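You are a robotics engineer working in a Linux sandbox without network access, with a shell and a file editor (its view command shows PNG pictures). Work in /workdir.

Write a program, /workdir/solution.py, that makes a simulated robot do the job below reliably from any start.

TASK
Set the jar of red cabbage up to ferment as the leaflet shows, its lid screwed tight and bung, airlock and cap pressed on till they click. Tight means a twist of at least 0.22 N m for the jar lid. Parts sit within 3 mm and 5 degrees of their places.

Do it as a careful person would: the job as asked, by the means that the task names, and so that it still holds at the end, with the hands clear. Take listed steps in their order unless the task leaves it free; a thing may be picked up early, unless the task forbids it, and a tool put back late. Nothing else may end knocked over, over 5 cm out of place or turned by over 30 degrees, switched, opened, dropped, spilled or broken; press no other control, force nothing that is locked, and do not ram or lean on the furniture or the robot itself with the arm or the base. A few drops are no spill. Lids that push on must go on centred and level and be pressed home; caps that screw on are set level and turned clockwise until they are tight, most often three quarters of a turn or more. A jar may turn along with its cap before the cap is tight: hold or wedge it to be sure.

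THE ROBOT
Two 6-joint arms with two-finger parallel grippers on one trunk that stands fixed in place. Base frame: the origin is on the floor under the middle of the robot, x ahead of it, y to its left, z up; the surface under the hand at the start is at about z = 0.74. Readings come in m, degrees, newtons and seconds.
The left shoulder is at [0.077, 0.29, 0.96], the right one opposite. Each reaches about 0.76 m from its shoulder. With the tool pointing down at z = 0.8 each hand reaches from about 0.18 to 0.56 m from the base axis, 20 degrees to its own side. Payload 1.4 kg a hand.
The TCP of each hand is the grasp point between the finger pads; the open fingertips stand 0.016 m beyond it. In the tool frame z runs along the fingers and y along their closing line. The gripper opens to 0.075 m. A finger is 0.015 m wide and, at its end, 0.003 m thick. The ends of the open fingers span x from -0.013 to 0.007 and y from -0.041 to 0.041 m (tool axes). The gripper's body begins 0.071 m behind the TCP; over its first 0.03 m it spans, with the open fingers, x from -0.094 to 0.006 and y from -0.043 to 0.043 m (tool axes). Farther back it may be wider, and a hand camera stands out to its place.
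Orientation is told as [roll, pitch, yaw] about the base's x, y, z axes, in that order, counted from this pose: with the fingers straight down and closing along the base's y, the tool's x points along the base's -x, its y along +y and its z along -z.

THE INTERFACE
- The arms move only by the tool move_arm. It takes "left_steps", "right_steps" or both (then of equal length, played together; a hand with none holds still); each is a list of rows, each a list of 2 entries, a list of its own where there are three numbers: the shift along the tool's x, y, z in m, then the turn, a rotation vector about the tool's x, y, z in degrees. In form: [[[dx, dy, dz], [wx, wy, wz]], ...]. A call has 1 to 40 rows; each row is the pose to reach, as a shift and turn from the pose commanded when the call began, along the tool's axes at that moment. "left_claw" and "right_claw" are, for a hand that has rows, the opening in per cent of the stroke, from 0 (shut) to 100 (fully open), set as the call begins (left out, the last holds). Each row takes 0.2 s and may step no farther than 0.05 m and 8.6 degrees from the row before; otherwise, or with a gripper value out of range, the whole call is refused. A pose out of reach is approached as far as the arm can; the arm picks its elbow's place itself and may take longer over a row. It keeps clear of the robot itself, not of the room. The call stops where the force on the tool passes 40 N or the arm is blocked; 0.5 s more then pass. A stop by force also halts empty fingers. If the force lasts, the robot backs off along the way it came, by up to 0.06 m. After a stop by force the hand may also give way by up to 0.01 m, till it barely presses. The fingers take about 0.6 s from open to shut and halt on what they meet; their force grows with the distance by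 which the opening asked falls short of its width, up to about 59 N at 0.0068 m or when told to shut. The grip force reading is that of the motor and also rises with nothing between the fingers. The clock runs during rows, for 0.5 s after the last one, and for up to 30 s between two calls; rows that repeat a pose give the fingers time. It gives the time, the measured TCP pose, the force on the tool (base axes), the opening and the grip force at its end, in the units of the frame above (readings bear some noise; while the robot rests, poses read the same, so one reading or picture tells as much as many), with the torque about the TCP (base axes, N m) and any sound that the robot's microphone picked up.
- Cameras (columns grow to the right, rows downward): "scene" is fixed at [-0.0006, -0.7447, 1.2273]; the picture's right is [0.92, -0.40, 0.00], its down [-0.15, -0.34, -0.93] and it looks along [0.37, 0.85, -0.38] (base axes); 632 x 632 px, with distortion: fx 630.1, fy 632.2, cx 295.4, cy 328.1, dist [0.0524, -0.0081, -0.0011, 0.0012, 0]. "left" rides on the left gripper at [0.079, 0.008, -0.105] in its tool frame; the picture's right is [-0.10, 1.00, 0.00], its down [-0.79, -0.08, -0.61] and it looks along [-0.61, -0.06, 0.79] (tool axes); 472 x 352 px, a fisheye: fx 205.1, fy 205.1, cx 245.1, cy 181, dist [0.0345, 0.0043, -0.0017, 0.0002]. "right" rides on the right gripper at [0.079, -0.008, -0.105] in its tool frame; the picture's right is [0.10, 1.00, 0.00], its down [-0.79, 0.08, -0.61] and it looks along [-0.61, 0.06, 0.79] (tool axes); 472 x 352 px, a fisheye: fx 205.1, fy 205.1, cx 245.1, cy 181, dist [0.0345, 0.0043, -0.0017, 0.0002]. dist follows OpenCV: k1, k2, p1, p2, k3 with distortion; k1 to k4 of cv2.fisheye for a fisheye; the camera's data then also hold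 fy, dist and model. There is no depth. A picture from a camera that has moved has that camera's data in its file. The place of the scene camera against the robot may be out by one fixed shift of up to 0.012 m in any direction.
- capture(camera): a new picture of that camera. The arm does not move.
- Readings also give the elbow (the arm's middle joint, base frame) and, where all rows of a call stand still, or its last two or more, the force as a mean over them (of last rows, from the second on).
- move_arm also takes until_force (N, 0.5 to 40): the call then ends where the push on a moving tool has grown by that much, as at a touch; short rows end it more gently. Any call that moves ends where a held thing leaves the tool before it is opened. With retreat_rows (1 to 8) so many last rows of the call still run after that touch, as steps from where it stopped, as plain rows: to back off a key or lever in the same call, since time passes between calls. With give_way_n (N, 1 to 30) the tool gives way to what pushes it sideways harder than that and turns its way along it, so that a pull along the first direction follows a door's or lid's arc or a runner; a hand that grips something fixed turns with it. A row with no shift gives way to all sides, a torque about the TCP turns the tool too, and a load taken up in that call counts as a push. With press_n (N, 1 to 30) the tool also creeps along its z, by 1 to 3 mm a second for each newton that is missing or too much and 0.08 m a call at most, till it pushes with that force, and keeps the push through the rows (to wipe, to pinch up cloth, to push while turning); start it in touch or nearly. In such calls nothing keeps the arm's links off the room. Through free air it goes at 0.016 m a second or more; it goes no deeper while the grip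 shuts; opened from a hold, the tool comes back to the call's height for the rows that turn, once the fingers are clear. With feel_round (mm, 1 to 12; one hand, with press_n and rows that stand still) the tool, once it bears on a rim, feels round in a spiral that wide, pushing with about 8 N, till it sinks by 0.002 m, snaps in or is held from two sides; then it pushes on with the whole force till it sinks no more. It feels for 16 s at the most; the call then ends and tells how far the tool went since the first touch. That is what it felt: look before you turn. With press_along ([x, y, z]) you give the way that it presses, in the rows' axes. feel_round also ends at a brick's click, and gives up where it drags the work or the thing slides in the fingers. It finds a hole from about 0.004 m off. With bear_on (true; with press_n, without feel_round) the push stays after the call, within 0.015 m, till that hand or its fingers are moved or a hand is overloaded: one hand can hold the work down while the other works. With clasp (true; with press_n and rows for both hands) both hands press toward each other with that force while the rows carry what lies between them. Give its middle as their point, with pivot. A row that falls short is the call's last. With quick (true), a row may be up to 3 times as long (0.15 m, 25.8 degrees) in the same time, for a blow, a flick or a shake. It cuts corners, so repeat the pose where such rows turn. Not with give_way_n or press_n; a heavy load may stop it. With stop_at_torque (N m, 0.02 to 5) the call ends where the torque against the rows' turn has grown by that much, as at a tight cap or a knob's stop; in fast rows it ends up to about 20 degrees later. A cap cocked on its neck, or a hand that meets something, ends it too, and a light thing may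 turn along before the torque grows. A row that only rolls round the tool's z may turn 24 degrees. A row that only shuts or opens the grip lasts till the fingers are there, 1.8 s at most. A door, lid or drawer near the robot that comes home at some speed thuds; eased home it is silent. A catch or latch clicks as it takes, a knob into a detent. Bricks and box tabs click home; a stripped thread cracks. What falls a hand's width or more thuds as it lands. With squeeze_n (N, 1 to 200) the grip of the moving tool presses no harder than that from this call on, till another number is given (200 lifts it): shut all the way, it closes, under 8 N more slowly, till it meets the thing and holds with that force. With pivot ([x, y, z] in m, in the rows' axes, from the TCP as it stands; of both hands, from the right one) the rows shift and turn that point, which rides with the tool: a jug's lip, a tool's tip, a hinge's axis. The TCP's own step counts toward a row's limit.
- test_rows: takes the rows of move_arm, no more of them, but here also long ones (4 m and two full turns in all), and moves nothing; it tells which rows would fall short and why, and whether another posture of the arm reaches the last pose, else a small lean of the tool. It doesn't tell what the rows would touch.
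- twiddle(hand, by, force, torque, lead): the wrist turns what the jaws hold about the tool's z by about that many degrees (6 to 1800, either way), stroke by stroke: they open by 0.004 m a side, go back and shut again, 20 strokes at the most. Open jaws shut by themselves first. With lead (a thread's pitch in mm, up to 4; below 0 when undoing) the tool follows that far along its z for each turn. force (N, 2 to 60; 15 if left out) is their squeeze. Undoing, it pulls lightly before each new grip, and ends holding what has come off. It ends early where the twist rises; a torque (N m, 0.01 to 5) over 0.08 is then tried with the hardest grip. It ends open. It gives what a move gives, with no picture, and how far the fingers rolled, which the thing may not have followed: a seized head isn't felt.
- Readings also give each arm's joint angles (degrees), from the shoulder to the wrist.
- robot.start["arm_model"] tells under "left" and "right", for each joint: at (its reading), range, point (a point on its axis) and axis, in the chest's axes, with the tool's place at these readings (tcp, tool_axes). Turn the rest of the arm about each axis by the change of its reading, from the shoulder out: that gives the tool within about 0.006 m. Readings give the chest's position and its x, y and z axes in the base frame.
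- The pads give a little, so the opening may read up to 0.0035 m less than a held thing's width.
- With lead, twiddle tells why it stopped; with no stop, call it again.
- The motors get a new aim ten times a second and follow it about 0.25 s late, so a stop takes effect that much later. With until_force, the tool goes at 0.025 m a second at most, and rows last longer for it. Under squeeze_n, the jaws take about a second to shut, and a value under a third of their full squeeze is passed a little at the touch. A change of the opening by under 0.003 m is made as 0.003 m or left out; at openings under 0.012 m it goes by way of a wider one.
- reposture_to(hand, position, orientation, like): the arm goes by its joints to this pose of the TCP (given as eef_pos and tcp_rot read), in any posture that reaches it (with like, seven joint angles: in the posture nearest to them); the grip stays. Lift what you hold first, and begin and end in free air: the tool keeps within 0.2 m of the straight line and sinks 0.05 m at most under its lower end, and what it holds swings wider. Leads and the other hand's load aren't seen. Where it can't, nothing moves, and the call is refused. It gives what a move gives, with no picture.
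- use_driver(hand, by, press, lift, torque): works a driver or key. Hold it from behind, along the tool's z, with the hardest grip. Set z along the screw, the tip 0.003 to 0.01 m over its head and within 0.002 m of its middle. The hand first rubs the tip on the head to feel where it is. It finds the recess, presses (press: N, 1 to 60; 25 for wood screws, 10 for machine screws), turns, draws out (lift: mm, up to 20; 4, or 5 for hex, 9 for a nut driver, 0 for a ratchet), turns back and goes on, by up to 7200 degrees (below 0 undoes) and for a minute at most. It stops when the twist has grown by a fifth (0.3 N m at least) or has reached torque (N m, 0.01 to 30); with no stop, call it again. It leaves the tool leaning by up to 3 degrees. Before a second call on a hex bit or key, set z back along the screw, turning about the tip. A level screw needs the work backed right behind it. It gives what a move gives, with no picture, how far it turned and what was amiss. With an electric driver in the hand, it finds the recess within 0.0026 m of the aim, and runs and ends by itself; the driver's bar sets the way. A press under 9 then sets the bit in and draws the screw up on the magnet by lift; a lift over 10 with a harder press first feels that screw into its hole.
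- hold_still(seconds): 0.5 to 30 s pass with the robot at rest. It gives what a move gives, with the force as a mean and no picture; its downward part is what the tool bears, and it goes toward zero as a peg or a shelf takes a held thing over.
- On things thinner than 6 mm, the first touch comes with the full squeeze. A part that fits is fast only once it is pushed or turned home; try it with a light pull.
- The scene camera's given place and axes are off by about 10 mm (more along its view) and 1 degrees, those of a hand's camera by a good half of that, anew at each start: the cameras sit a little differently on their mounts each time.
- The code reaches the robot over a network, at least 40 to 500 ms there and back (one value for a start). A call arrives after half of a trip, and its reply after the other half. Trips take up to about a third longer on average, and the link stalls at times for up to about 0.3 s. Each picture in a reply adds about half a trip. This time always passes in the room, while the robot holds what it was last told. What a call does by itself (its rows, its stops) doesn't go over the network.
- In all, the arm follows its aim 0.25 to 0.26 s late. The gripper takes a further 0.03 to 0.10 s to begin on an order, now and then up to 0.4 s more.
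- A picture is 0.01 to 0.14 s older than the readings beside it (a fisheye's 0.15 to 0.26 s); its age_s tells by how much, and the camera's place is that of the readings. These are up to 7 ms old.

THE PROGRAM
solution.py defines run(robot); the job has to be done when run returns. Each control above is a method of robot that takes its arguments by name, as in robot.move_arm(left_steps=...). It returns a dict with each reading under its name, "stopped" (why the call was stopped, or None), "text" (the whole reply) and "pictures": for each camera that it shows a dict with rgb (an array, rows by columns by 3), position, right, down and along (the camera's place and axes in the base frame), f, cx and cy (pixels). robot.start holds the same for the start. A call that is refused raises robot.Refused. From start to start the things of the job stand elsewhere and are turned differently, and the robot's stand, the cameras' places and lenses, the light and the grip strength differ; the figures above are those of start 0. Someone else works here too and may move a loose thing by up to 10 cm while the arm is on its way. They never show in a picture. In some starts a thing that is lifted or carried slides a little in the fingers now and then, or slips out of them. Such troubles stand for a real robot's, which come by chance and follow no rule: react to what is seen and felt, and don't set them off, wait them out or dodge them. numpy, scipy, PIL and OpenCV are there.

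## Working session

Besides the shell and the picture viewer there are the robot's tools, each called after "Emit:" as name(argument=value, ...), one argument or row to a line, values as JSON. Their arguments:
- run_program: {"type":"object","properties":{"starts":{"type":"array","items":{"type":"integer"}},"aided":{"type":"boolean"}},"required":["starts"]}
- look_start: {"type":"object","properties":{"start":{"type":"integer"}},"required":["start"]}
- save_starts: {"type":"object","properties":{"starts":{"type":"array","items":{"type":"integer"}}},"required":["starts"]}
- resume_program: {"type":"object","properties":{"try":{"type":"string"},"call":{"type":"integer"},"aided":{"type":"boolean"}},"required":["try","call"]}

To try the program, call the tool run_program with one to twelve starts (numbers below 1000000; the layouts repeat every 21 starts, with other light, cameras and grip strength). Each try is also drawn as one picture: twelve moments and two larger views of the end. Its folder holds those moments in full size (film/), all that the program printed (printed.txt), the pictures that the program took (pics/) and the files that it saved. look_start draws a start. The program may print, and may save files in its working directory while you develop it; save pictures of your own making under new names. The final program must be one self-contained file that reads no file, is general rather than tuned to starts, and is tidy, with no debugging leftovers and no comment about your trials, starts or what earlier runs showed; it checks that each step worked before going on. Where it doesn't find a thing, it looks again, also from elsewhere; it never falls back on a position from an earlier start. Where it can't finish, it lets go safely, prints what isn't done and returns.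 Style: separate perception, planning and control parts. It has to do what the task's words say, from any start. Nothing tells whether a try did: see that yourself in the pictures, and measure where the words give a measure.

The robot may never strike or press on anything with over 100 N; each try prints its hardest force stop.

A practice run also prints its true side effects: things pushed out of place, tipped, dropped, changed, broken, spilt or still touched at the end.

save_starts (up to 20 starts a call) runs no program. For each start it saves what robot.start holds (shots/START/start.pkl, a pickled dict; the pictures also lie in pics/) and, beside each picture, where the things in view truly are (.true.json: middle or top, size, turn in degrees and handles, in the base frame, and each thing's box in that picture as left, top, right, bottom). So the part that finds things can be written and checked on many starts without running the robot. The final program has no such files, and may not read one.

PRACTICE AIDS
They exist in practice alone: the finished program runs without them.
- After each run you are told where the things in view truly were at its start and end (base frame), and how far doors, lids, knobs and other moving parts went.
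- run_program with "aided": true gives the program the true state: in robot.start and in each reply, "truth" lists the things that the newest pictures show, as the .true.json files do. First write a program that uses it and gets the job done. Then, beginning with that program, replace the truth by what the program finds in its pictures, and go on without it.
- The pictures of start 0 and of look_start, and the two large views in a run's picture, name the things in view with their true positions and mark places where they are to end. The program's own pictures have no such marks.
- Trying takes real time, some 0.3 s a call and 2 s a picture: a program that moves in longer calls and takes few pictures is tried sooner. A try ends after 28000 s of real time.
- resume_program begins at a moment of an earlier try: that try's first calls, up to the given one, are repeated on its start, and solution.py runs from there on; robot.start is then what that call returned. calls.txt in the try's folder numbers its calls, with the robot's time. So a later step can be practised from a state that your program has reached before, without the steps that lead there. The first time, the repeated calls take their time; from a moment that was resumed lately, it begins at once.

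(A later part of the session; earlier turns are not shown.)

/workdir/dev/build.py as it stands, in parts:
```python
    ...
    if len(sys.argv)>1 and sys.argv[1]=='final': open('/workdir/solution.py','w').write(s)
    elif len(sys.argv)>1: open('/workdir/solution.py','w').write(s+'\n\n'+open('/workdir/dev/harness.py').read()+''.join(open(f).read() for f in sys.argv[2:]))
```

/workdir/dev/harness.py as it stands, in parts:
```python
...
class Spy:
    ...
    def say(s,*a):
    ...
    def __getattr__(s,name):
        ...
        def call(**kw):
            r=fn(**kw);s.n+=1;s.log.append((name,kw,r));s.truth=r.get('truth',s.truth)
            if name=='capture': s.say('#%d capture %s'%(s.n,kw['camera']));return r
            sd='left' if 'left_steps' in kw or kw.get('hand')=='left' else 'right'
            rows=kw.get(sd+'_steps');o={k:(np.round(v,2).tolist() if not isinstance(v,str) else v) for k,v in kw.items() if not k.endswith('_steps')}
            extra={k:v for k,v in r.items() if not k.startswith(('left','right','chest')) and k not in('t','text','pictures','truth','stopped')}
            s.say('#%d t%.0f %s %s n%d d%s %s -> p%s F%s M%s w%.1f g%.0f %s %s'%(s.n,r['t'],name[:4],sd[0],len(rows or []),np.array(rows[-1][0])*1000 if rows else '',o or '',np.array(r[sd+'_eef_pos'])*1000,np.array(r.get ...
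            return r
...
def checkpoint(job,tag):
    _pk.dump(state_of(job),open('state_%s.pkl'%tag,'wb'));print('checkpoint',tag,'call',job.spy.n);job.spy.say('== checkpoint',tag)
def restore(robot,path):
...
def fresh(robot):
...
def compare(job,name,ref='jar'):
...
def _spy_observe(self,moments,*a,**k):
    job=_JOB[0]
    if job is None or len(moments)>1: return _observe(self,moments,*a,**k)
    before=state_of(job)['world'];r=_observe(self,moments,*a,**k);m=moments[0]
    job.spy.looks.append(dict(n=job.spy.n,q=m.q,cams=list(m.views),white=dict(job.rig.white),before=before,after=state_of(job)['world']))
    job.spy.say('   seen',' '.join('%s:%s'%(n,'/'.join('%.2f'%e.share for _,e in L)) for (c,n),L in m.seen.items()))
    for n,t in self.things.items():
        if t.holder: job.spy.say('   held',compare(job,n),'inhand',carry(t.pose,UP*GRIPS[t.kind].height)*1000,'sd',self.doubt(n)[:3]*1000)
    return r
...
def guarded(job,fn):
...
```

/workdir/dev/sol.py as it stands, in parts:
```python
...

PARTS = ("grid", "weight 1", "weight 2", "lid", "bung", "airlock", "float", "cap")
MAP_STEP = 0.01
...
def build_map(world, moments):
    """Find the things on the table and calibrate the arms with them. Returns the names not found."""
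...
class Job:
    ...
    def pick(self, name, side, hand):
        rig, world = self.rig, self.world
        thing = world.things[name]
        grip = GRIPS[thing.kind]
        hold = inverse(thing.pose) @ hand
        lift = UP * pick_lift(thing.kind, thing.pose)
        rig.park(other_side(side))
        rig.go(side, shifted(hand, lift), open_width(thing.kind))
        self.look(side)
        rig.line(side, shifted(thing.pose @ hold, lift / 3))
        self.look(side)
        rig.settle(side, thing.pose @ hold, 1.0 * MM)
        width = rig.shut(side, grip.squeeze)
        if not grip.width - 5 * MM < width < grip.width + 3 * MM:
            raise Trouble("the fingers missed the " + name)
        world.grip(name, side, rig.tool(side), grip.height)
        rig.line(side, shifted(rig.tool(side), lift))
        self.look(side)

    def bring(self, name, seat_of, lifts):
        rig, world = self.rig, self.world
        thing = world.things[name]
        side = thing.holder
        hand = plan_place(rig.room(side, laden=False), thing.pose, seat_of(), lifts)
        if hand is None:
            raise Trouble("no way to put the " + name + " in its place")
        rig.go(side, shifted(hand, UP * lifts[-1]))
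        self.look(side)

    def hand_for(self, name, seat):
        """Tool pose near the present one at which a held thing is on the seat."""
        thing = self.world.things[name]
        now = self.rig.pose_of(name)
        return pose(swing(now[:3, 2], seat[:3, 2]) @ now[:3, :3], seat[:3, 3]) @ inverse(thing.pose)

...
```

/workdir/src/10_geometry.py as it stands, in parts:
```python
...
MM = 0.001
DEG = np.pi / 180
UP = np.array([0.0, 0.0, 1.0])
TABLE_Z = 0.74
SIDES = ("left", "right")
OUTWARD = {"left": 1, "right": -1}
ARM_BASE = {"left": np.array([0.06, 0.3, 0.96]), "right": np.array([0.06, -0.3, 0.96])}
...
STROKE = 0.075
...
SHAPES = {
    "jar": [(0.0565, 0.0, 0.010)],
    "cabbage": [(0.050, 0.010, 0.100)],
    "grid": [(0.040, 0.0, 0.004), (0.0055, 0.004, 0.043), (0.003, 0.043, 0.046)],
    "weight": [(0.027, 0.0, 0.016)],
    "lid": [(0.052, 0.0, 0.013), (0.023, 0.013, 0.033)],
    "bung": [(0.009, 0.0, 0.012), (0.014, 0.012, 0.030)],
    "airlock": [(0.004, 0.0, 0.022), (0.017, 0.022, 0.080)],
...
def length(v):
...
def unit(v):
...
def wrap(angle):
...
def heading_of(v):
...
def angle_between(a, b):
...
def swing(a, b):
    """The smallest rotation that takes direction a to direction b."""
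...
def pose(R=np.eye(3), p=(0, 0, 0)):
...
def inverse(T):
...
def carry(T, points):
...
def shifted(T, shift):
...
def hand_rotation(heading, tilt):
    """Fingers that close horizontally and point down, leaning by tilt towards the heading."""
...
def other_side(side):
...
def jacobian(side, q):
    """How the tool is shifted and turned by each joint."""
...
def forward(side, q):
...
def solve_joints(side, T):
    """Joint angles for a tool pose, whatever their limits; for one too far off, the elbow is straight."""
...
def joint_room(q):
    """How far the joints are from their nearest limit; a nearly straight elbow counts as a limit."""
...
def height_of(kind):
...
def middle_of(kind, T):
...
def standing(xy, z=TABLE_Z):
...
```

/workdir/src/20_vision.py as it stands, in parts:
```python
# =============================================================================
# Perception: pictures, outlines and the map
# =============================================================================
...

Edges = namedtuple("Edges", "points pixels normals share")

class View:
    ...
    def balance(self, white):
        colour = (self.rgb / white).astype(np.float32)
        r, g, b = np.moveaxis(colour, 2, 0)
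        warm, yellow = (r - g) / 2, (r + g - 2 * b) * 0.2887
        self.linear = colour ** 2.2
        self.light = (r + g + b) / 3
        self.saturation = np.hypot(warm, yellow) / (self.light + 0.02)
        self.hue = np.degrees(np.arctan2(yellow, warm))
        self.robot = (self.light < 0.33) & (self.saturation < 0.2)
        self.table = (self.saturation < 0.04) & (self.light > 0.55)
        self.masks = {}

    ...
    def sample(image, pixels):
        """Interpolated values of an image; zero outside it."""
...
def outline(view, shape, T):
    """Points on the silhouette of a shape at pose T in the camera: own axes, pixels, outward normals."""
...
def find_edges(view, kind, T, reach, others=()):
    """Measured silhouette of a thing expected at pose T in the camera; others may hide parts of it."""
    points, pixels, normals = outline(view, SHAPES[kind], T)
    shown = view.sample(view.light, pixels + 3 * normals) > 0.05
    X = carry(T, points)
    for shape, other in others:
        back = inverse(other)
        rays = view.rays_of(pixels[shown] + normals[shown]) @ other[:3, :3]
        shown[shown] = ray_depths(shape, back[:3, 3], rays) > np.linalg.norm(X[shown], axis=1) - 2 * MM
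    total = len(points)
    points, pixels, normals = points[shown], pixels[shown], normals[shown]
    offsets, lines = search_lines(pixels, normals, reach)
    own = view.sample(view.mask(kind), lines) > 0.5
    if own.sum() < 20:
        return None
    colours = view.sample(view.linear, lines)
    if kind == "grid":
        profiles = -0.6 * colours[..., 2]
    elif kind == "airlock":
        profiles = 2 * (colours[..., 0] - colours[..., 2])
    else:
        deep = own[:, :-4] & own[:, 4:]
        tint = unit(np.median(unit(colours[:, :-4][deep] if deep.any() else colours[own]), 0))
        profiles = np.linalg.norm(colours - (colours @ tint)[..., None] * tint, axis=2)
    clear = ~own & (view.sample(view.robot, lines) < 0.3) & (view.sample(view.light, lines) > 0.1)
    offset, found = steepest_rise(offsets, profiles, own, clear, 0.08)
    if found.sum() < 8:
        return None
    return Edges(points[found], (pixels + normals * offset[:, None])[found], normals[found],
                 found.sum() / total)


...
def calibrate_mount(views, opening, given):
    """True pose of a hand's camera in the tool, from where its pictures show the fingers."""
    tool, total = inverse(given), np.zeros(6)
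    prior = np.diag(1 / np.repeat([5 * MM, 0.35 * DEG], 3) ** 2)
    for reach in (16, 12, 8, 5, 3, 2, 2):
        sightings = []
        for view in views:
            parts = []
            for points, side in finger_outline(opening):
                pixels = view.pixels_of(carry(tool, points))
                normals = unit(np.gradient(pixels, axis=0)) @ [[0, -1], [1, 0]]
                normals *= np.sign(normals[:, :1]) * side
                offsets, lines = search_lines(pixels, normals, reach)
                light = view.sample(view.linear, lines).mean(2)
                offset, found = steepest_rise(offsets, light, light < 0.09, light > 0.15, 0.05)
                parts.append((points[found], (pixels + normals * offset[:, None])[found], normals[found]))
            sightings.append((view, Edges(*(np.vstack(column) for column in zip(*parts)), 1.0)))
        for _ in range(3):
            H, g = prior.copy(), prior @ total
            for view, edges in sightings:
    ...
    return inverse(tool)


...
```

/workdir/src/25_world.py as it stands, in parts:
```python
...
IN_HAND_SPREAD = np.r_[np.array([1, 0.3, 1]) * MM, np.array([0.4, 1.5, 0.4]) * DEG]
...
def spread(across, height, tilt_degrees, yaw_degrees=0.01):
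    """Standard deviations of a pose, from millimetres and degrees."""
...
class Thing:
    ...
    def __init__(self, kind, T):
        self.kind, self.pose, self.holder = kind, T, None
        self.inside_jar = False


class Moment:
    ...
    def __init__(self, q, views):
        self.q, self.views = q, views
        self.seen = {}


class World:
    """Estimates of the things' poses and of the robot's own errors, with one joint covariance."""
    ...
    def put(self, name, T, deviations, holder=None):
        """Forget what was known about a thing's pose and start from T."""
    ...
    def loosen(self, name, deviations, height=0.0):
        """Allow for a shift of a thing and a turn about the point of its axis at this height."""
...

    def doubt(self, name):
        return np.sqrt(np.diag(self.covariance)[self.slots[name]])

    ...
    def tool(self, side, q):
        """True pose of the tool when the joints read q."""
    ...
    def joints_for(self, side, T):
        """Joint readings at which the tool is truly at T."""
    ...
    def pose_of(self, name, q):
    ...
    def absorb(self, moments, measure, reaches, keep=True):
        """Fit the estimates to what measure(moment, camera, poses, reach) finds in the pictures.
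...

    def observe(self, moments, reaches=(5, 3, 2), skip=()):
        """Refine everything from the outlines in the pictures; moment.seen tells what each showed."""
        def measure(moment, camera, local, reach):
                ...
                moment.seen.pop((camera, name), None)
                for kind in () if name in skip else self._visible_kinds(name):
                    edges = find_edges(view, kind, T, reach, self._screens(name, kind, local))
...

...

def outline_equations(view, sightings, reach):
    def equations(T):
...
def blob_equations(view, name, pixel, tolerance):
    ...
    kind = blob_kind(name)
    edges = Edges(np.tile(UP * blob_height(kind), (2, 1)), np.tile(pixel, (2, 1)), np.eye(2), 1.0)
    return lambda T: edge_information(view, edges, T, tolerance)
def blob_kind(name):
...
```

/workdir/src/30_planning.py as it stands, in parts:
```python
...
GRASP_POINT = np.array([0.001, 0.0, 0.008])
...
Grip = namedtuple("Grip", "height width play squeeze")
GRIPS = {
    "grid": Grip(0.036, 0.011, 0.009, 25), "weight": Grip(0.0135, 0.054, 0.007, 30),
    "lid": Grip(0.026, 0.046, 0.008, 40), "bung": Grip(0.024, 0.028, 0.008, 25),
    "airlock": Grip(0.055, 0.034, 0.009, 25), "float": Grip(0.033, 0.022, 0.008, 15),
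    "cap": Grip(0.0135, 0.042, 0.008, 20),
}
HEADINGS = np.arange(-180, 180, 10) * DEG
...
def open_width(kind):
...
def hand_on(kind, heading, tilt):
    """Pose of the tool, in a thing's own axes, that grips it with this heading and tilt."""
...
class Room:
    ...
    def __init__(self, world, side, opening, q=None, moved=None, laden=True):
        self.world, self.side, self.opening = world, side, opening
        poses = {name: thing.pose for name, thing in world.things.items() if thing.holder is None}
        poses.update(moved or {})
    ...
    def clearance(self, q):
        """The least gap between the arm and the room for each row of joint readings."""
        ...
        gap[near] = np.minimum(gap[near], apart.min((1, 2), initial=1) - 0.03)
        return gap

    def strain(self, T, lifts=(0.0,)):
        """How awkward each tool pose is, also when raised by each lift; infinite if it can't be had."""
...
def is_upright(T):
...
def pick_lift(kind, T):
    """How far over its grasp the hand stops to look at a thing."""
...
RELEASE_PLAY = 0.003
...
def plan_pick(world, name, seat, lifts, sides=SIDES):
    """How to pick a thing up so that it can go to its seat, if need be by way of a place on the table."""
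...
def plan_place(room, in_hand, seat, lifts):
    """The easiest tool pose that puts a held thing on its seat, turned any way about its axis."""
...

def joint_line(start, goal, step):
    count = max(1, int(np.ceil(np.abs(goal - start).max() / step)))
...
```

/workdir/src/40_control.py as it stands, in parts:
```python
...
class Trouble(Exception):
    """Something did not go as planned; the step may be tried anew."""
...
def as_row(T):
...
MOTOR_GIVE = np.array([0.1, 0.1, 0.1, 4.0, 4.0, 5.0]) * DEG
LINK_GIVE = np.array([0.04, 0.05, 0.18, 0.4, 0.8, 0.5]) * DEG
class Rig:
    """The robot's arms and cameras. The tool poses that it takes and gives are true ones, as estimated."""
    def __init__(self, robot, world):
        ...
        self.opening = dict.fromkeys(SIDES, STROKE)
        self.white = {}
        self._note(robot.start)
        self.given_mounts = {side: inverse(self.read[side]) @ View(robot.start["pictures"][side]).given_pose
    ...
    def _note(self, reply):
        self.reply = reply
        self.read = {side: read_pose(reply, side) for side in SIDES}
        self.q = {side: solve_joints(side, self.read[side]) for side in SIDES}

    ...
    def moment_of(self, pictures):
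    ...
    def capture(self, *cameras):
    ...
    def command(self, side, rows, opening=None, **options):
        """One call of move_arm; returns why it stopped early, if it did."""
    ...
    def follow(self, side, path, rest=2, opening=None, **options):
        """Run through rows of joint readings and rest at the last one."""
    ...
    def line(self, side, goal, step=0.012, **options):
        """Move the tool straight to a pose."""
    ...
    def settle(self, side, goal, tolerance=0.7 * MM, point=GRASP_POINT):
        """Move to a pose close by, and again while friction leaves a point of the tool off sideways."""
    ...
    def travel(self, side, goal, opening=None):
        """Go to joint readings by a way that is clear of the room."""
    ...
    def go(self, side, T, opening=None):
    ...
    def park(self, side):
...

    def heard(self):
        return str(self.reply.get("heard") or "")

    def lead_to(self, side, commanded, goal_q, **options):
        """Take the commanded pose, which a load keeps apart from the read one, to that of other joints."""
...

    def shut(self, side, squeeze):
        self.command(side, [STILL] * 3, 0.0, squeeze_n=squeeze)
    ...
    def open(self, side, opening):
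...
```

View /workdir/pics/m.png

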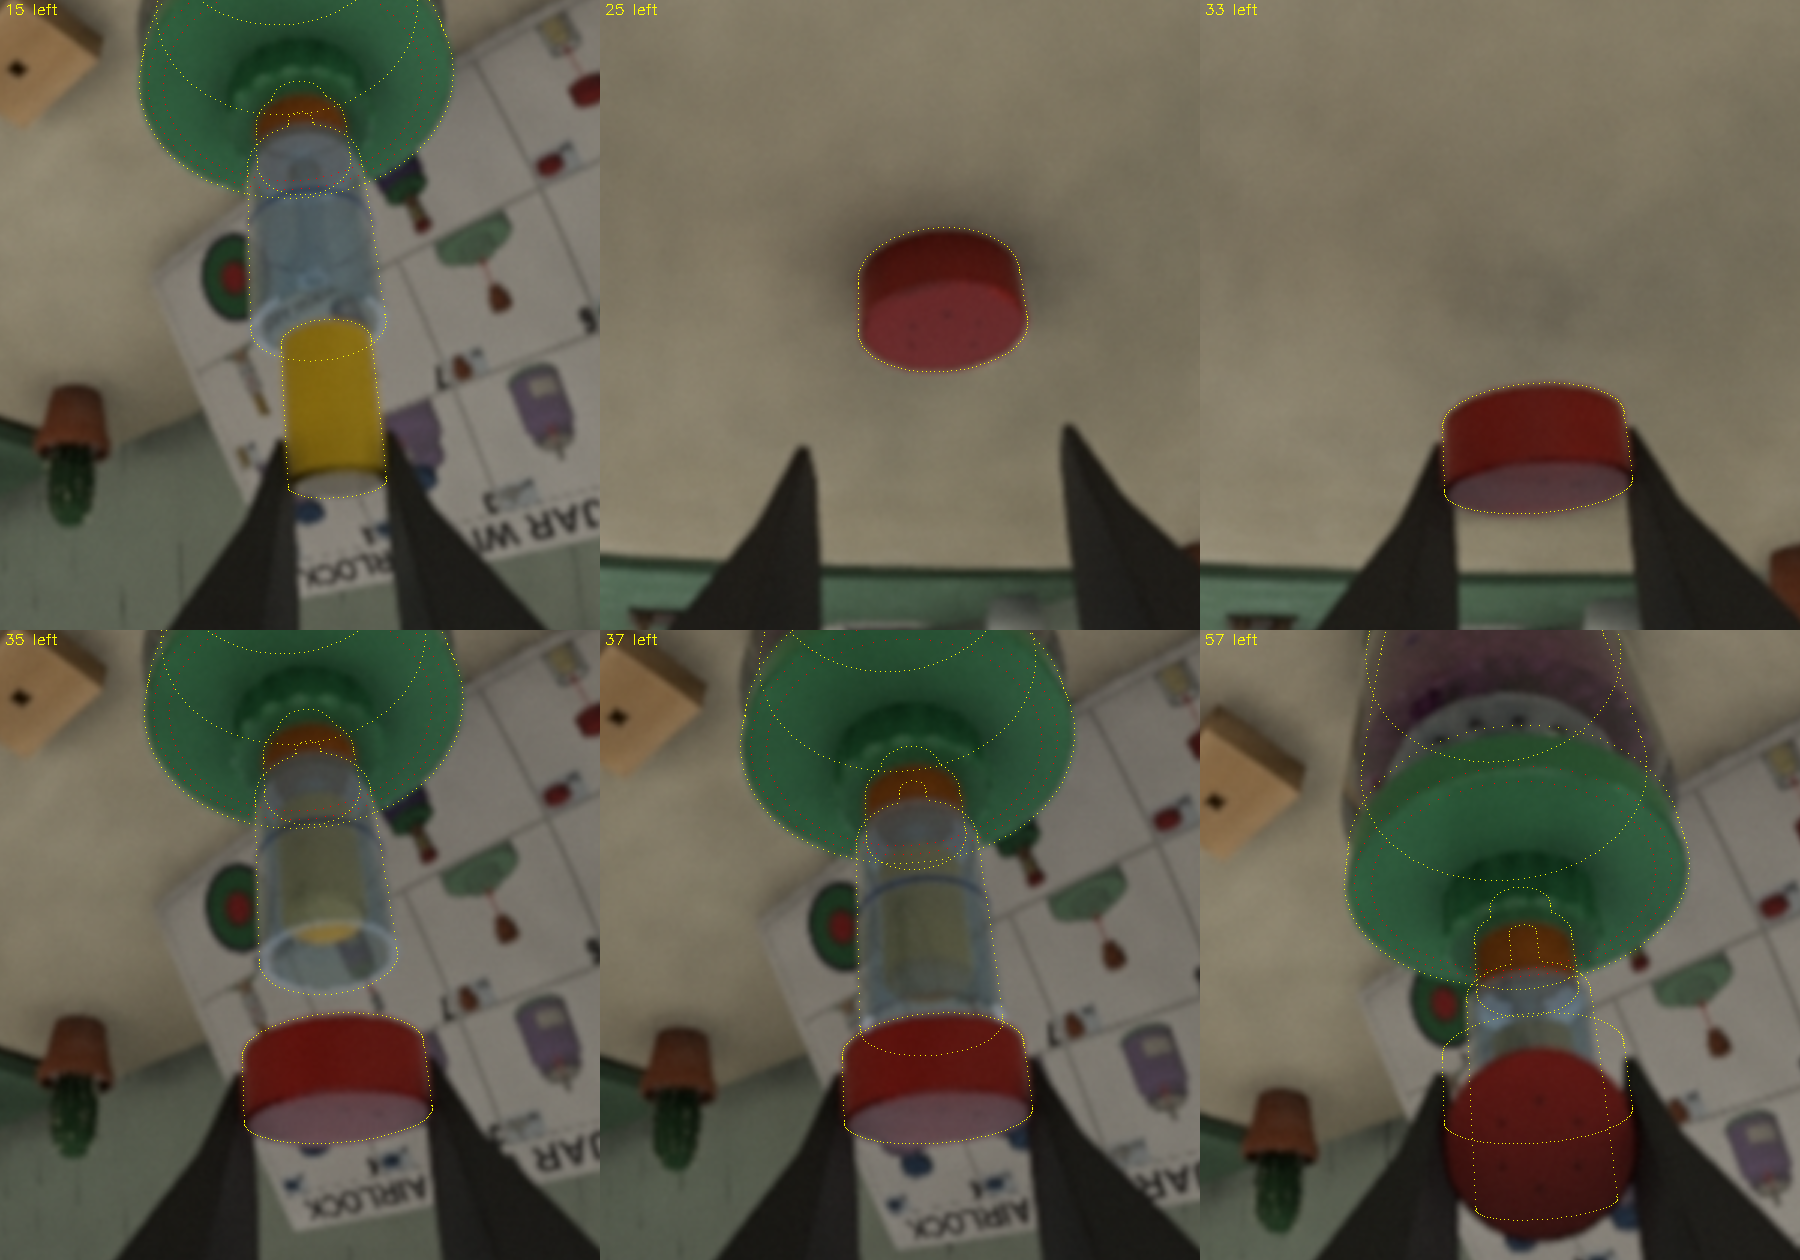

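```bash
cd /workdir && python3 - <<'EOF'
s=open('src/20_vision.py').read()
s=s.replace('Edges = namedtuple("Edges", "points pixels normals share")','Edges = namedtuple("Edges", "points pixels normals")')
s=s.replace('''    """Measured silhouette of a thing expected at pose T in the camera; others may hide parts of it."""
    points, pixels, normals = outline(view, SHAPES[kind], T)
    shown = view.sample(view.light, pixels + 3 * normals) > 0.05
''','''    """Measured silhouette of a thing expected at pose T in the camera; others may hide parts of it.

    Also returns which share of the silhouette should be in sight, and which share of that was found.
    """
    points, pixels, normals = outline(view, SHAPES[kind], T)
    shown = (view.sample(view.light, pixels + 3 * normals) > 0.05) & (view.sample(view.hand, pixels) < 0.5)
''')
s=s.replace('''    total = len(points)
    points, pixels, normals = points[shown], pixels[shown], normals[shown]
''','''    in_sight = shown.sum() / max(len(shown), 1)
    points, pixels, normals = points[shown], pixels[shown], normals[shown]
''')
s=s.replace('''    if own.sum() < 20:
        return None
''','''    if own.sum() < 20:
        return None, in_sight, 0.0
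''')
s=s.replace('''    if found.sum() < 8:
        return None
    return Edges(points[found], (pixels + normals * offset[:, None])[found], normals[found],
                 found.sum() / total)
''','''    edges = Edges(points[found], (pixels + normals * offset[:, None])[found], normals[found])
    return edges if found.sum() >= 10 and found.mean() > 0.2 else None, in_sight, found.mean()
''')
s=s.replace("for column in zip(*parts)), 1.0)))","for column in zip(*parts)))))")
s=s.replace('''        self.table = (self.sat''','''        self.hand = cv2.dilate(cv2.erode(self.robot.astype(np.uint8), np.ones((3, 3))), np.ones((7, 7))) > 0
        self.table = (self.sat''')
open('src/20_vision.py','w').write(s)

s=open('src/25_world.py').read()
s=s.replace("np.eye(2), 1.0)","np.eye(2))")
s=s.replace("        self.inside_jar = False\n","        self.watched = kind != \"stand\"\n")
s=s.replace("        self.seen = {}\n","        self.seen, self.shares = {}, {}\n")
s=s.replace('''    def doubt(self''','''    def attach(self, name, base, height, deviations):
        """A thing now stands on the axis of another one, at this height over the table."""
        self.put(name, standing(self.things[base].pose[:2, 3], TABLE_Z + height), deviations)
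        own, other = self.slots[name][:2], self.slots[base][:2]
        self.covariance[own, :] += self.covariance[other, :]
        self.covariance[:, own] += self.covariance[:, other]

    def slide(self, names, shift, deviation):
        """Some things have slid together over the table, by shift give or take the deviation."""
        for name in names:
            self.things[name].pose = shifted(self.things[name].pose, np.r_[shift, 0])
        for axis in (0, 1):
            slots = [self.slots[name][axis] for name in names]
            self.covariance[np.ix_(slots, slots)] += deviation ** 2

    def doubt(self''')
a=s.index('    def observe(');b=s.index('def outline_equations')
s=s[:a]+'''    def observe(self, moments, reaches=(8, 4, 2)):
        """Refine everything from the outlines in the pictures; each moment keeps what it showed."""
        def measure(moment, camera, local, reach):
            view, terms = moment.views[camera], {}
            for name, T in local.items():
                sightings = []
                for kind in self.visible_kinds(name):
                    edges, *moment.shares[camera, name] = find_edges(view, kind, T, reach,
                                                                     self._screens(name, kind, local))
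                    if edges is not None:
                        sightings.append((kind, edges))
                moment.seen[camera, name] = sightings
                if sightings:
                    terms[name] = outline_equations(view, sightings, reach)
            return terms

        self.absorb(moments, measure, reaches)

    def visible_kinds(self, name):
        thing = self.things[name]
        return () if not thing.watched else ("cabbage", "jar") if name == "jar" else (thing.kind,)

    def _screens(self, name, kind, local):
        """Shapes and poses of the things that may hide a thing from the camera."""
        middle = middle_of(kind, local[name])
        for other, T in local.items():
            other_kind = blob_kind(other)
            if other == name and kind != "jar":
                continue
            centre = middle_of(other_kind, T)
            if angle_between(centre, middle) < 0.08 / length(centre) + 0.08 / length(middle):
                yield SHAPES[other_kind], T


'''+s[b:]
open('src/25_world.py','w').write(s)

s=open('src/30_planning.py').read()
s=s.replace('''def joint_line(''','''def plan_view(room, point, across=None):
    """A tool pose from which the hand's camera sees a point from close by, at right angles to across."""
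    distance, heading, dip, bearing = np.meshgrid((0.17, 0.21, 0.26, 0.32, 0.4), HEADINGS,
                                                  np.array([5, 20, 35]) * DEG, np.array([10, 25]) * DEG)
    sight = hand_rotation(heading, np.pi / 2 - dip)[..., 2]
    R = hand_rotation(heading, np.pi / 2 - dip - bearing)
    options = pose(R, point - distance[..., None] * sight - R @ room.world.mounts[room.side][:3, 3])
    room.margin = 0.03
    cost = room.strain(options) + 6 * distance + 2 * (dip - 20 * DEG) ** 2
    room.margin = 0.0
    if across is not None:
        cost += 2 * np.cos(heading - across) ** 2
    return options.reshape(-1, 4, 4)[cost.argmin()] if np.isfinite(cost.min()) else None


def joint_line(''')
s=s.replace("        self.world, self.side, self.opening = world, side, opening\n","        self.world, self.side, self.opening, self.margin = world, side, opening, 0.0\n")
s=s.replace("        return gap\n\n    def strain","        return gap - self.margin\n\n    def strain")
s=s.replace('"bung": Grip(0.024,','"bung": Grip(0.0275,')
open('src/30_planning.py','w').write(s)

s=open('src/10_geometry.py').read()
s=s.replace('"bung": [(0.009, 0.0, 0.012), (0.014, 0.012, 0.030)]','"bung": [(0.009, 0.0, 0.014), (0.014, 0.014, 0.030)]').replace('(0.050, 0.010, 0.100)','(0.051, 0.010, 0.100)')
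open('src/10_geometry.py','w').write(s)

s=open('src/40_control.py').read()
s=s.replace('''    def heard(self):
        return str(self.reply.get("heard") or "")

''','')
s=s.replace("        self.white = {}\n","        self.white, self.sounds = {}, \"\"\n")
s=s.replace("        self.reply = reply\n","        self.reply = reply\n        self.sounds += str(reply.get(\"heard\") or \"\")\n")
s=s.replace('''    def shut(self''','''    def snapped(self):
        return "snap" in self.sounds or "click" in self.sounds

    def shut(self''')
a=s.index('    def lead_to(');b=s.index('    def snapped(')
s=s[:a]+'''    def lead(self, side, commanded, path, **options):
        """Like follow, but from a commanded pose that a load keeps apart from the read one; returns the new one."""
        tools = forward(side, np.array(path))
        rows = [as_row(T) for T in inverse(commanded) @ tools]
        stopped = self.command(side, rows + rows[-1:] * 2, **options)
        if stopped:
            raise Trouble("the push was stopped: " + str(stopped))
        return tools[-1]

    def lead_to(self, side, commanded, goal):
        return self.lead(side, commanded, joint_line(solve_joints(side, commanded), goal, 3 * DEG))

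    def loaded_joints(self, side, T, point, force):
        """Joints to command so that a point of the tool at T pushes straight down, and the torques per newton."""
        q = self.world.joints_for(side, T)
        torques = jacobian(side, q).T @ np.r_[-UP, np.cross(T[:3, :3] @ point, -UP)]
        return q + (MOTOR_GIVE + LINK_GIVE) * torques * force, torques

    def press(self, side, point, most, travel):
        """Push a point of the tool straight down, ever harder, till something snaps home.

        The soft wrist is led ahead by what it will give, so that the push has no sideways part.
        Ends unloaded; returns how far the point sank.
        """
        start, commanded, idle = self.tool(side), self.read[side], self.force(side)
        torques = self.loaded_joints(side, start, point, 0)[1]
        give = torques @ ((MOTOR_GIVE + LINK_GIVE) * torques)
        sunk, force, felt, aside = 0.0, 0.0, np.zeros(3), np.zeros(3)
        while not self.snapped() and felt[2] < most and force < most + 8 and sunk < travel:
            force += min(2.5, (3 * MM if force < 2 else 8 * MM) / give)
            goal = self.loaded_joints(side, shifted(start, aside - sunk * UP), point, force)[0]
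            commanded = self.lead_to(side, commanded, goal)
            felt = self.force(side) - idle
            bent = LINK_GIVE * torques * np.clip(felt[2], 0, force)
            depth = (carry(start, point) - carry(self.world.tool(side, self.q[side] - bent), point))[2]
            force, sunk = max(force - (depth - sunk) / give, 0), depth
            excess = max(length(felt[:2]) - 2 - 0.05 * force, 0)
            aside[:2] = np.clip(aside[:2] + 0.4 * MM * excess * unit(felt[:2]), -4 * MM, 4 * MM)
        self.lead_to(side, commanded, self.world.joints_for(side, shifted(start, aside - sunk * UP)))
        return sunk

'''+s[b:]
open('src/40_control.py','w').write(s)

s=open('dev/harness.py').read()
s=s.replace("' '.join('%s:%s'%(n,'/'.join('%.2f'%e.share for _,e in L)) for (c,n),L in m.seen.items())","' '.join('%s.%s:%.1f/%.1f'%(c[0],n.replace('weight ','w'),*v) for (c,n),v in m.shares.items() if v[0]>0.1)")
open('dev/harness.py','w').write(s)
s=open('dev/ov.py').read().replace('_visible_kinds','visible_kinds');open('dev/ov.py','w').write(s)
EOF
cat > src/50_task.py <<'EOF'
# =============================================================================
# The task
# =============================================================================

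# Poses to survey the table from, for the left arm: bearing and distance from its base, height, twist, tilt.
SURVEY_POSES = ((-35, 0.22, 1.03, -30, 0), (-25, 0.30, 1.04, 0, 10), (-10, 0.40, 1.05, 35, 25),
                (10, 0.28, 1.03, -40, 8), (30, 0.22, 1.03, 0, 5))

# What each part goes onto, and heights of its bottom over the table: where it first meets that,
# where it has surely gone in, where the hand must be able to take it, and where it ends.
Fit = namedtuple("Fit", "base entry inside lowest rest")
FITS = {
    "grid": Fit("jar", 0.150, 0.140, 0.100, 0.100),
    "weight 1": Fit("grid", 0.146, 0.136, 0.134, 0.104),
    "weight 2": Fit("grid", 0.146, 0.136, 0.134, 0.120),
    "lid": Fit("jar", 0.150, 0.1465, 0.1385, 0.1385),
    "bung": Fit("lid", 0.1715, 0.1685, 0.157, 0.157),
    "airlock": Fit("bung", 0.187, 0.181, 0.165, 0.165),
    "float": Fit("airlock", 0.245, 0.235, 0.226, 0.198),
    "cap": Fit("airlock", 0.245, 0.241, 0.232, 0.232),
}
STANDOFF = 0.022
THREAD_PITCH, THREAD_TURN = 0.004, 720 * DEG
TIGHT_TORQUE = 0.42


def survey_joints(side, bearing, distance, height, twist, tilt):
    bearing, twist = OUTWARD[side] * bearing * DEG, OUTWARD[side] * twist * DEG
    place = np.r_[ARM_BASE[side][:2] + distance * np.array([np.cos(bearing), np.sin(bearing)]), height]
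    return solve_joints(side, pose(hand_rotation(bearing + twist, tilt * DEG), place))


class Job:
    def __init__(self, robot):
        self.world = World()
        self.rig = Rig(robot, self.world)
        self.first = self.rig.moment_of({side: robot.start["pictures"][side] for side in SIDES})
        self.stack = ["jar"]
        self.cameras = SIDES

    # ---- looking

    def survey(self):
        rig, world = self.rig, self.world
        moments = [self.first]
        rig.park("right")
        for side in SIDES:
            for values in SURVEY_POSES:
                rig.travel(side, survey_joints(side, *values))
                moments.append(rig.capture(side))
            rig.park(side)
            views = [moment.views[side] for moment in moments if side in moment.views]
            world.mounts[side] = calibrate_mount(views, rig.width(side), rig.given_mounts[side])
        return build_map(world, moments)

    def look(self, *cameras):
        moment = self.rig.capture(*(cameras or self.cameras))
        self.world.observe([moment])
        return moment

    def post_observer(self, side, point):
        """Have the other hand's camera watch a point from the side, if it can."""
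        rig, other = self.rig, other_side(side)
        rig.opening[other] = STROKE
        view = plan_view(rig.room(other), point, heading_of(rig.tool(side)[:3, 1]) + np.pi / 2)
        self.cameras = (side,)
        if view is not None:
            rig.go(other, view, STROKE)
            self.cameras = SIDES

    # ---- picking up

    def seat(self, name, height):
        base = self.world.things[FITS[name].base]
        return standing(carry(base.pose, UP * height_of(base.kind)), TABLE_Z + height)

    def lifts(self, name):
        fit = FITS[name]
        return np.linspace(0, fit.entry + STANDOFF - fit.lowest, 3)

    def pick(self, name, side, hand):
        rig, world = self.rig, self.world
        thing = world.things[name]
        grip = GRIPS[thing.kind]
        hold = inverse(thing.pose) @ hand
        lift = UP * pick_lift(thing.kind, thing.pose)
        rig.park(other_side(side))
        rig.go(side, shifted(hand, lift), open_width(thing.kind))
        world.slide([name], (0, 0), 4 * MM)
        self.look(side)
        rig.line(side, shifted(thing.pose @ hold, lift / 3))
        self.look(side)
        rig.settle(side, thing.pose @ hold, 1.2 * MM)
        width = rig.shut(side, grip.squeeze)
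        if not grip.width - 5 * MM < width < grip.width + 3 * MM:
            raise Trouble("the fingers missed the " + name)
        world.grip(name, side, rig.tool(side), grip.height)
        rig.line(side, shifted(rig.tool(side), lift))
        self.look(side)

    def take(self, name):
        plan = plan_pick(self.world, name, self.seat(name, FITS[name].lowest), self.lifts(name))
        if plan is None:
            raise Trouble("the " + name + " can't be gripped where it is")
        self.pick(name, plan.side, plan.hand)
        if plan.relay is not None:
            self.put_down(name, plan.relay)
            self.take(name)

    # ---- putting in place

    def hand_for(self, name, seat):
        """Tool pose near the present one at which a held thing is on the seat."""
        now = self.rig.pose_of(name)
        return pose(swing(now[:3, 2], seat[:3, 2]) @ now[:3, :3], seat[:3, 3]) @ inverse(self.world.things[name].pose)

    def carry_over(self, name, seat, lifts):
        rig, thing = self.rig, self.world.things[name]
        hand = plan_place(rig.room(thing.holder, laden=False), thing.pose, seat, lifts)
        if hand is None:
            raise Trouble("no way to put the " + name + " there")
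        rig.go(thing.holder, shifted(hand, UP * lifts[-1]))
        self.world.loosen(name, 2 * IN_HAND_SPREAD, GRIPS[thing.kind].height)

    def release(self, name, deviations):
        rig, thing = self.rig, self.world.things[name]
        side, T = thing.holder, rig.pose_of(name)
        rig.open(side, GRIPS[thing.kind].width + 2 * RELEASE_PLAY)
        self.world.put(name, T, deviations)

    def withdraw(self, side, height=0.04):
        self.rig.line(side, shifted(self.rig.tool(side), UP * height))

    def put_down(self, name, spot):
        rig, world, thing = self.rig, self.world, self.world.things[name]
        side = thing.holder
        self.carry_over(name, spot, (0, 0.04))
        self.look(side)
        rig.line(side, self.hand_for(name, shifted(spot, 5 * MM * UP)))
        rig.line(side, self.hand_for(name, shifted(spot, -1 * MM * UP)))
        self.release(name, spread(2, 0.3, 0.3, 0.01 if is_upright(spot) else 3))
        thing.pose = pose(spot[:3, :3], np.r_[thing.pose[:2, 3], spot[2, 3]])
        self.withdraw(side, pick_lift(thing.kind, spot))
        self.look(side)

    def offset(self, name):
        """Where the bottom of a part is: sideways from its place, and over the table."""
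        return self.rig.pose_of(name)[:3, 3] - self.seat(name, 0)[:3, 3]

    def enter(self, name):
        """Line a held part up over its place and lower it till it has gone in."""
        rig, world, fit = self.rig, self.world, FITS[name]
        thing = world.things[name]
        side = thing.holder
        for _ in range(5):
            for _ in range(3):
                rig.settle(side, self.hand_for(name, self.seat(name, fit.entry + 4 * MM)), point=thing.pose[:3, 3])
                self.look()
                if length(self.offset(name)[:2]) < 0.9 * MM:
                    break
            rig.line(side, self.hand_for(name, self.seat(name, fit.inside - 1.5 * MM)), step=3 * MM)
            self.look()
            if self.offset(name)[2] < (fit.entry + 2 * fit.inside) / 3 + 0.5 * MM:
                return
            self.withdraw(side, 6 * MM)
            world.loosen(name, IN_HAND_SPREAD, GRIPS[thing.kind].height)
        raise Trouble("the " + name + " doesn't go in")

    def lower(self, name):
        """Take a part that has gone in as far down as the fingers have room."""
        rig, fit = self.rig, FITS[name]
        thing = self.world.things[name]
        room = rig.room(thing.holder, laden=False)
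        room.opening = GRIPS[thing.kind].width + 2 * RELEASE_PLAY
        heights = np.arange(self.offset(name)[2], fit.rest - 1.5 * MM, -1 * MM)
        hands = np.array([self.hand_for(name, self.seat(name, height)) for height in heights])
        q = self.world.joints_for(thing.holder, hands)
        free = ((room.clearance(q) > 2 * MM) & (joint_room(q) > 0)) | (heights > fit.lowest - 1.5 * MM)
        rig.line(thing.holder, hands[np.cumprod(free).sum() - 1], step=6 * MM)

    def press_home(self, name):
        rig, thing = self.rig, self.world.things[name]
        rig.shut(thing.holder, 40)
        rig.press(thing.holder, thing.pose[:3, 3], 32, self.offset(name)[2] - FITS[name].rest + 5 * MM)
        if not rig.snapped():
            raise Trouble("the " + name + " didn't click")

    def fit(self, name):
        rig, world, fit = self.rig, self.world, FITS[name]
        self.take(name)
        side = world.things[name].holder
        self.carry_over(name, self.seat(name, fit.lowest), self.lifts(name))
        self.post_observer(side, self.seat(name, fit.entry)[:3, 3])
        world.slide(self.stack, (0, 0), 3 * MM)
        self.look()
        rig.sounds = ""
        self.enter(name)
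        if name == "lid":
            self.screw_lid(side)
        else:
            (self.press_home if name in ("bung", "airlock", "cap") else self.lower)(name)
            self.release(name, spread(1, 1, 1))
        world.attach(name, fit.base, fit.rest, spread(1.0 if name in ("grid", "weight 1", "weight 2", "float") else 0.3, 1, 0.4))
        self.stack.append(name)
        world.slide(self.stack, (0, 0), 2 * MM)
        self.withdraw(side, max(0.04, fit.entry - fit.lowest))
        self.look()
        if name in ("weight 2", "float"):
            for hidden in ("grid", "weight 1", "weight 2", name):
                world.things[hidden].watched = False

    # ---- the lid

    def screw_lid(self, side):
        rig, world = self.rig, self.world
        self.release("lid", spread(0.5, 0.5, 0.3))
        world.attach("lid", "jar", FITS["lid"].inside, spread(0.3, 0.5, 0.3))
        rig.open(side, open_width("lid"))
        rig.park(other_side(side))
        tilt, first, last = plan_stroke(rig.room(side), world.things["lid"].pose)
        turned, idle = 0.0, []

        def hand(heading, angle):
            lid = world.things["lid"].pose
            height = FITS["lid"].inside - min(angle, THREAD_TURN) * THREAD_PITCH / (2 * np.pi)
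            return standing(lid[:2, 3], TABLE_Z + height) @ hand_on("lid", heading, tilt)

        while turned < THREAD_TURN + 60 * DEG:
            now = heading_of(rig.tool(side)[:3, 1]) - np.pi / 2
            now = (first + last) / 2 + wrap(now - (first + last) / 2)
            rig.line(side, hand(now, turned))
            rig.follow(side, [world.joints_for(side, hand(h[0], turned)) for h in joint_line(np.array([now]), np.array([first]), 6 * DEG)])
            world.slide(self.stack + ["lid"], (0, 0), 1 * MM)
            world.loosen("lid", spread(0, 1, 0))
            self.look(side)
            rig.settle(side, hand(first, turned), 1.2 * MM)
            rig.shut(side, GRIPS["lid"].squeeze)
            commanded, heading = rig.read[side], first
            while heading > last + 1 * DEG:
                closing = turned > THREAD_TURN - 45 * DEG
                sweep = min(heading - last, 5 * DEG if closing else min(30 * DEG, THREAD_TURN - 40 * DEG - turned))
                force = 10 if closing else 3
                steps = np.linspace(0, sweep, int(sweep / (5 * DEG)) + 2)
                path = [rig.loaded_joints(side, hand(heading - a, turned + a), GRASP_POINT, force)[0] for a in steps]
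                commanded = rig.lead(side, commanded, list(joint_line(solve_joints(side, commanded), path[0], 3 * DEG)) + path[1:])
                heading, turned = heading - sweep, turned + sweep
                torque = rig.reply[side + "_ft_torque"][2]
                if not closing:
                    idle.append(torque)
                if torque - np.median(idle) > TIGHT_TORQUE:
                    break
            rig.lead_to(side, commanded, world.joints_for(side, hand(heading, turned)))
            rig.open(side, open_width("lid"))
            if torque - np.median(idle) > TIGHT_TORQUE:
                return
        raise Trouble("the lid doesn't get tight")


def run(robot):
    job = Job(robot)
    job.survey()
    for name in PARTS:
        job.fit(name)
EOF
python3 - <<'EOF'
s=open('/workdir/src/30_planning.py').read()
s=s.replace('''def plan_view(''','''def plan_stroke(room, lid):
    """Tilt and first and last heading of the hand for a long, easy clockwise stroke on the lid's knob."""
    outward = heading_of(lid[:3, 3] - ARM_BASE[room.side])
    headings, tilts = outward + np.arange(-90, 91, 5) * DEG, np.arange(0, 66, 5) * DEG
    strain = room.strain(standing(lid[:2, 3], lid[2, 3]) @ hand_on("lid", headings, tilts[:, None]), (0, -0.008))
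    best, plan = 0.0, None
    for tilt, row in zip(tilts, strain):
        for count in range(4, 26):
            worst = np.lib.stride_tricks.sliding_window_view(row, count + 1).max(1)
            merit = count / (1 + worst.min() + tilt ** 2) ** 2
            if merit > best:
                best, plan = merit, (tilt, headings[worst.argmin() + count], headings[worst.argmin()])
    return plan


def plan_view(''')
open('/workdir/src/30_planning.py','w').write(s)
EOF
cat > dev/full.py <<'EOF'
def steps(job):
    print('missing',job.survey());checkpoint(job,'survey')
    for name in PARTS:
        job.spy.say('=====',name)
        job.fit(name);job.spy.say('=====',compare(job,name));print(compare(job,name));checkpoint(job,name.replace(' ',''))
    for s in SIDES: job.rig.park(s)
def run(robot): guarded(fresh(robot),steps)
EOF
sed -i "s/;print('checkpoint',tag,'call',job.spy.n);job.spy.say('== checkpoint',tag)/;job.spy.say('== checkpoint',tag,job.spy.n)/" dev/harness.py
python3 dev/build.py dev dev/full.py
```

```text
(no output)
```

Emit:
run_program(
  starts=[0],
  aided=true,
)

```text
start 0: the program ran to its end; ended at 229 s after 139 calls; force stops 0; side effects: pj lid is still touched; picture: runs/015_start0/film.png
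truly, at the start (base frame, m): pickling jar middle [0.513, 0.074, 0.815], turned 56.0 degrees; pressing grid middle [0.319, 0.179, 0.763], turned -15.0 degrees; pickle weight middle [0.341, 0.293, 0.748], turned 13.0 degrees; pickle weight middle [0.535, 0.238, 0.748], turned 48.0 degrees; airlock float middle [0.246, 0.07, 0.758], turned -41.0 degrees; jar lid middle [0.524, 0.382, 0.756], turned 165.0 degrees; rubber bung middle [0.426, -0.287, 0.755], turned -81.0 degrees; airlock middle [0.37, 0.044, 0.757], turned -75.0 degrees; airlock cap middle [0.349, -0.17, 0.748], turned -6.0 degrees; airlock stand middle [0.475, -0.08, 0.752], turned -90.0 degrees
truly, at the end (base frame, m): pickling jar middle [0.513, 0.074, 0.815], turned 56.0 degrees; pressing grid middle [0.513, 0.076, 0.863], turned -16.0 degrees; pickle weight middle [0.513, 0.075, 0.852], turned 23.0 degrees; pickle weight middle [0.513, 0.076, 0.868], turned 28.0 degrees; airlock float middle [0.246, 0.07, 0.758], turned -41.0 degrees; jar lid middle [0.513, 0.074, 0.903], turned 129.0 degrees; rubber bung middle [0.426, -0.287, 0.755], turned -81.0 degrees; airlock middle [0.37, 0.044, 0.757], turned -75.0 degrees; airlock cap middle [0.349, -0.17, 0.748], turned -6.0 degrees; airlock stand middle [0.475, -0.08, 0.752], turned -90.0 degrees; leaflet middle [0.746, 0.03, 0.873], turned -82.0 degrees
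missing []
grid true[ -1.   0. 123.] tilt0 est[  1.1  -0.3 123.5] tilt0.5 err[ 2.1 -0.3  0.5]
weight 1 true[  1.   1. 112.] tilt0 est[  1.3  -0.4 111. ] tilt0.2 err[ 0.3 -1.4 -1. ]
weight 2 true[  1.   2. 128.] tilt0 est[  0.7   1.3 127.1] tilt0.1 err[-0.3 -0.7 -0.9]
Traceback (most recent call last):
  File "solution.py", line 1735, in guarded
    try: fn(job)
         ~~^^^^^
  File "solution.py", line 1742, in steps
    job.fit(name);job.spy.say('=====',compare(job,name));print(compare(job,name));checkpoint(job,name.replace(' ',''))
    ~~~~~~~^^^^^^
  File "solution.py", line 1601, in fit
    self.screw_lid(side)
    ~~~~~~~~~~~~~~^^^^^^
  File "solution.py", line 1622, in screw_lid
    tilt, first, last = plan_stroke(rig.room(side), world.things["lid"].pose)
    ^^^^^^^^^^^^^^^^^
TypeError: cannot unpack non-iterable NoneType object
```

```bash
cd /workdir && wc -l src/*.py dev/harness.py solution.py && ls runs && grep -n "def plan_stroke" -A16 src/30_planning.py && cut -c1-210 runs/015_start0/trace.txt | sed -n '/===== lid/,$p' | tail -32
```

```text
    15 src/00_head.py
   211 src/10_geometry.py
   314 src/20_vision.py
   251 src/25_world.py
   121 src/28_survey.py
   306 src/30_planning.py
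   184 src/40_control.py
   263 src/50_task.py
    70 dev/harness.py
  1744 solution.py
  3479 total
003_start1
004_start0
005_start0
005_start15
005_start9
006_start0
007_start0
008_start0
009_start0
010_start0
011_start0
012_start0
013_start0
014_start0
015_start0
234:def plan_stroke(room, lid):
235-    """Tilt and first and last heading of the hand for a long, easy clockwise stroke on the lid's knob."""
236-    outward = heading_of(lid[:3, 3] - ARM_BASE[room.side])
237-    headings, tilts = outward + np.arange(-90, 91, 5) * DEG, np.arange(0, 66, 5) * DEG
238-    strain = room.strain(standing(lid[:2, 3], lid[2, 3]) @ hand_on("lid", headings, tilts[:, None]), (0, -0.008))
239-    best, plan = 0.0, None
240-    for tilt, row in zip(tilts, strain):
241-        for count in range(4, 26):
242-            worst = np.lib.stride_tricks.sliding_window_view(row, count + 1).max(1)
243-            merit = count / (1 + worst.min() + tilt ** 2) ** 2
244-            if merit > best:
245-                best, plan = merit, (tilt, headings[worst.argmin() + count], headings[worst.argmin()])
246-    return plan
247-
248-
249-def plan_view(room, point, across=None):
250-    """A tool pose from which the hand's camera sees a point from close by, at right angles to across."""
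#118 t202 move l n17 d[   3.2 -302.4 -147.3]  -> p[512.5  73.4 945.2] F[-0.4 -0.2 -0.4] M[-0.02, -0.04, -0.05] w44.6 g32  
#119 t207 move r n23 d[240.8 456.4  19.9] {'right_claw': 100.0} -> p[425.2 -29.7 979.8] F[-0.2  0.1  0.5] M[-0.04, -0.03, -0.04] w75.1 g0  
#120 capture left
#121 capture right
   seen l.jar:0.3/0.1 l.lid:0.8/0.7 l.bung:1.0/1.0 l.cap:1.0/1.0 r.lid:0.9/0.7 r.airlock:1.0/0.0
   held lid true[  0.   0. 186.] tilt1 est[  0.9  -0.2 187.3] tilt0.7 err[ 0.9 -0.2  1.3] inhand [1.2 0.2 7. ] sd [0.2 0.1 0.3]
#122 t210 move l n4 d[ 9.7  0.1 14.3]  -> p[510.5  74.3 928.3] F[-1.3  0.4 -0.6] M[-0.01, 0.02, 0.02] w44.6 g32  
#123 t211 move l n3 d[-1.   0.   1.5]  -> p[512.   74.2 927.6] F[-1.9  0.6 -0.9] M[-0.01, -0.01, 0.0] w44.6 g32  
#124 capture left
#125 capture right
   seen l.jar:0.4/0.2 l.lid:0.8/0.7 l.bung:1.0/1.0 l.cap:1.0/1.0 r.lid:0.9/0.8 r.airlock:1.0/0.0
   held lid true[  0.   0. 169.] tilt1 est[  1.6  -0.4 169.9] tilt0.4 err[ 1.6 -0.4  0.9] inhand [1.2 0.2 7. ] sd [0.1 0.1 0.2]
#126 t213 move l n3 d[ 1.5 -0.4 -0.9]  -> p[509.9  73.9 925.5] F[ 2.4 -1.1 -0.4] M[0.01, -0.02, 0.0] w44.6 g32  
#127 t214 move l n3 d[-1.7  0.7 -1.4]  -> p[511.2  74.1 927.4] F[-0.2  0.5 -0.9] M[-0.02, 0.03, 0.01] w44.6 g32  
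#128 capture left
#129 capture right
   seen l.jar:0.4/0.2 l.lid:0.8/0.7 l.bung:1.0/1.0 l.cap:1.0/1.0 r.lid:0.9/0.9 r.airlock:1.0/0.0
   held lid true[  0.   2. 168.] tilt1 est[  1.4   0.5 169.2] tilt0.3 err[ 1.4 -1.5  1.2] inhand [1.2 0.2 7. ] sd [0.1 0.1 0.2]
#130 t216 move l n3 d[ 0.4 -1.1 -1.1]  -> p[510.7  73.8 929.6] F[-0.7  0.2 -0.9] M[-0.05, 0.01, -0.02] w44.6 g33  
#131 t218 move l n3 d[ 1.  -0.8  1.4]  -> p[510.2  73.2 929.1] F[-0.1  0.1  0.1] M[0.02, -0.02, -0.03] w44.6 g33  
#132 capture left
#133 capture right
   seen l.jar:0.4/0.2 l.lid:0.8/0.6 l.bung:1.0/1.0 l.cap:1.0/1.0 r.lid:0.9/0.8 r.airlock:1.0/0.0
   held lid true[ -1.   1. 170.] tilt1 est[  0.8  -0.4 171.3] tilt0.2 err[ 1.8 -1.4  1.3] inhand [1.2 0.2 7. ] sd [0.1 0.1 0.2]
#134 t220 move l n6 d[6.1 0.2 8.3]  -> p[510.3  72.6 921.3] F[ 1.  -0.   6.2] M[-0.04, 0.12, -0.05] w44.5 g31  
#135 capture left
#136 capture right
   seen l.jar:0.4/0.2 l.lid:0.8/0.6 l.bung:1.0/0.9 l.cap:1.0/1.0 r.lid:0.9/0.9 r.airlock:1.0/0.0
   held lid true[  0.   0. 163.] tilt0 est[  1.5  -0.9 163.7] tilt0.5 err[ 1.5 -0.9  0.7] inhand [1.2 0.2 7. ] sd [0.1 0.1 0.2]
#137 t222 move l n2 d[0. 0. 0.] {'left_claw': 69.33} -> p[510.6  72.5 920.6] F[-1.1  0.6  2. ] M[-0.03, 0.01, 0.01] w52.4 g0  
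#138 t224 move l n2 d[0. 0. 0.] {'left_claw': 82.67} -> p[511.4  73.1 920.9] F[-1.5  1.1  0.9] M[-0.04, -0.03, -0.03] w62.5 g0  
#139 t229 move r n23 d[  12.5  -67.1 -509.3]  -> p[ 226.6 -495.3 1059.6] F[-0.3  0.2 -0.7] M[0.03, 0.02, 0.01] w75.1 g0  
```

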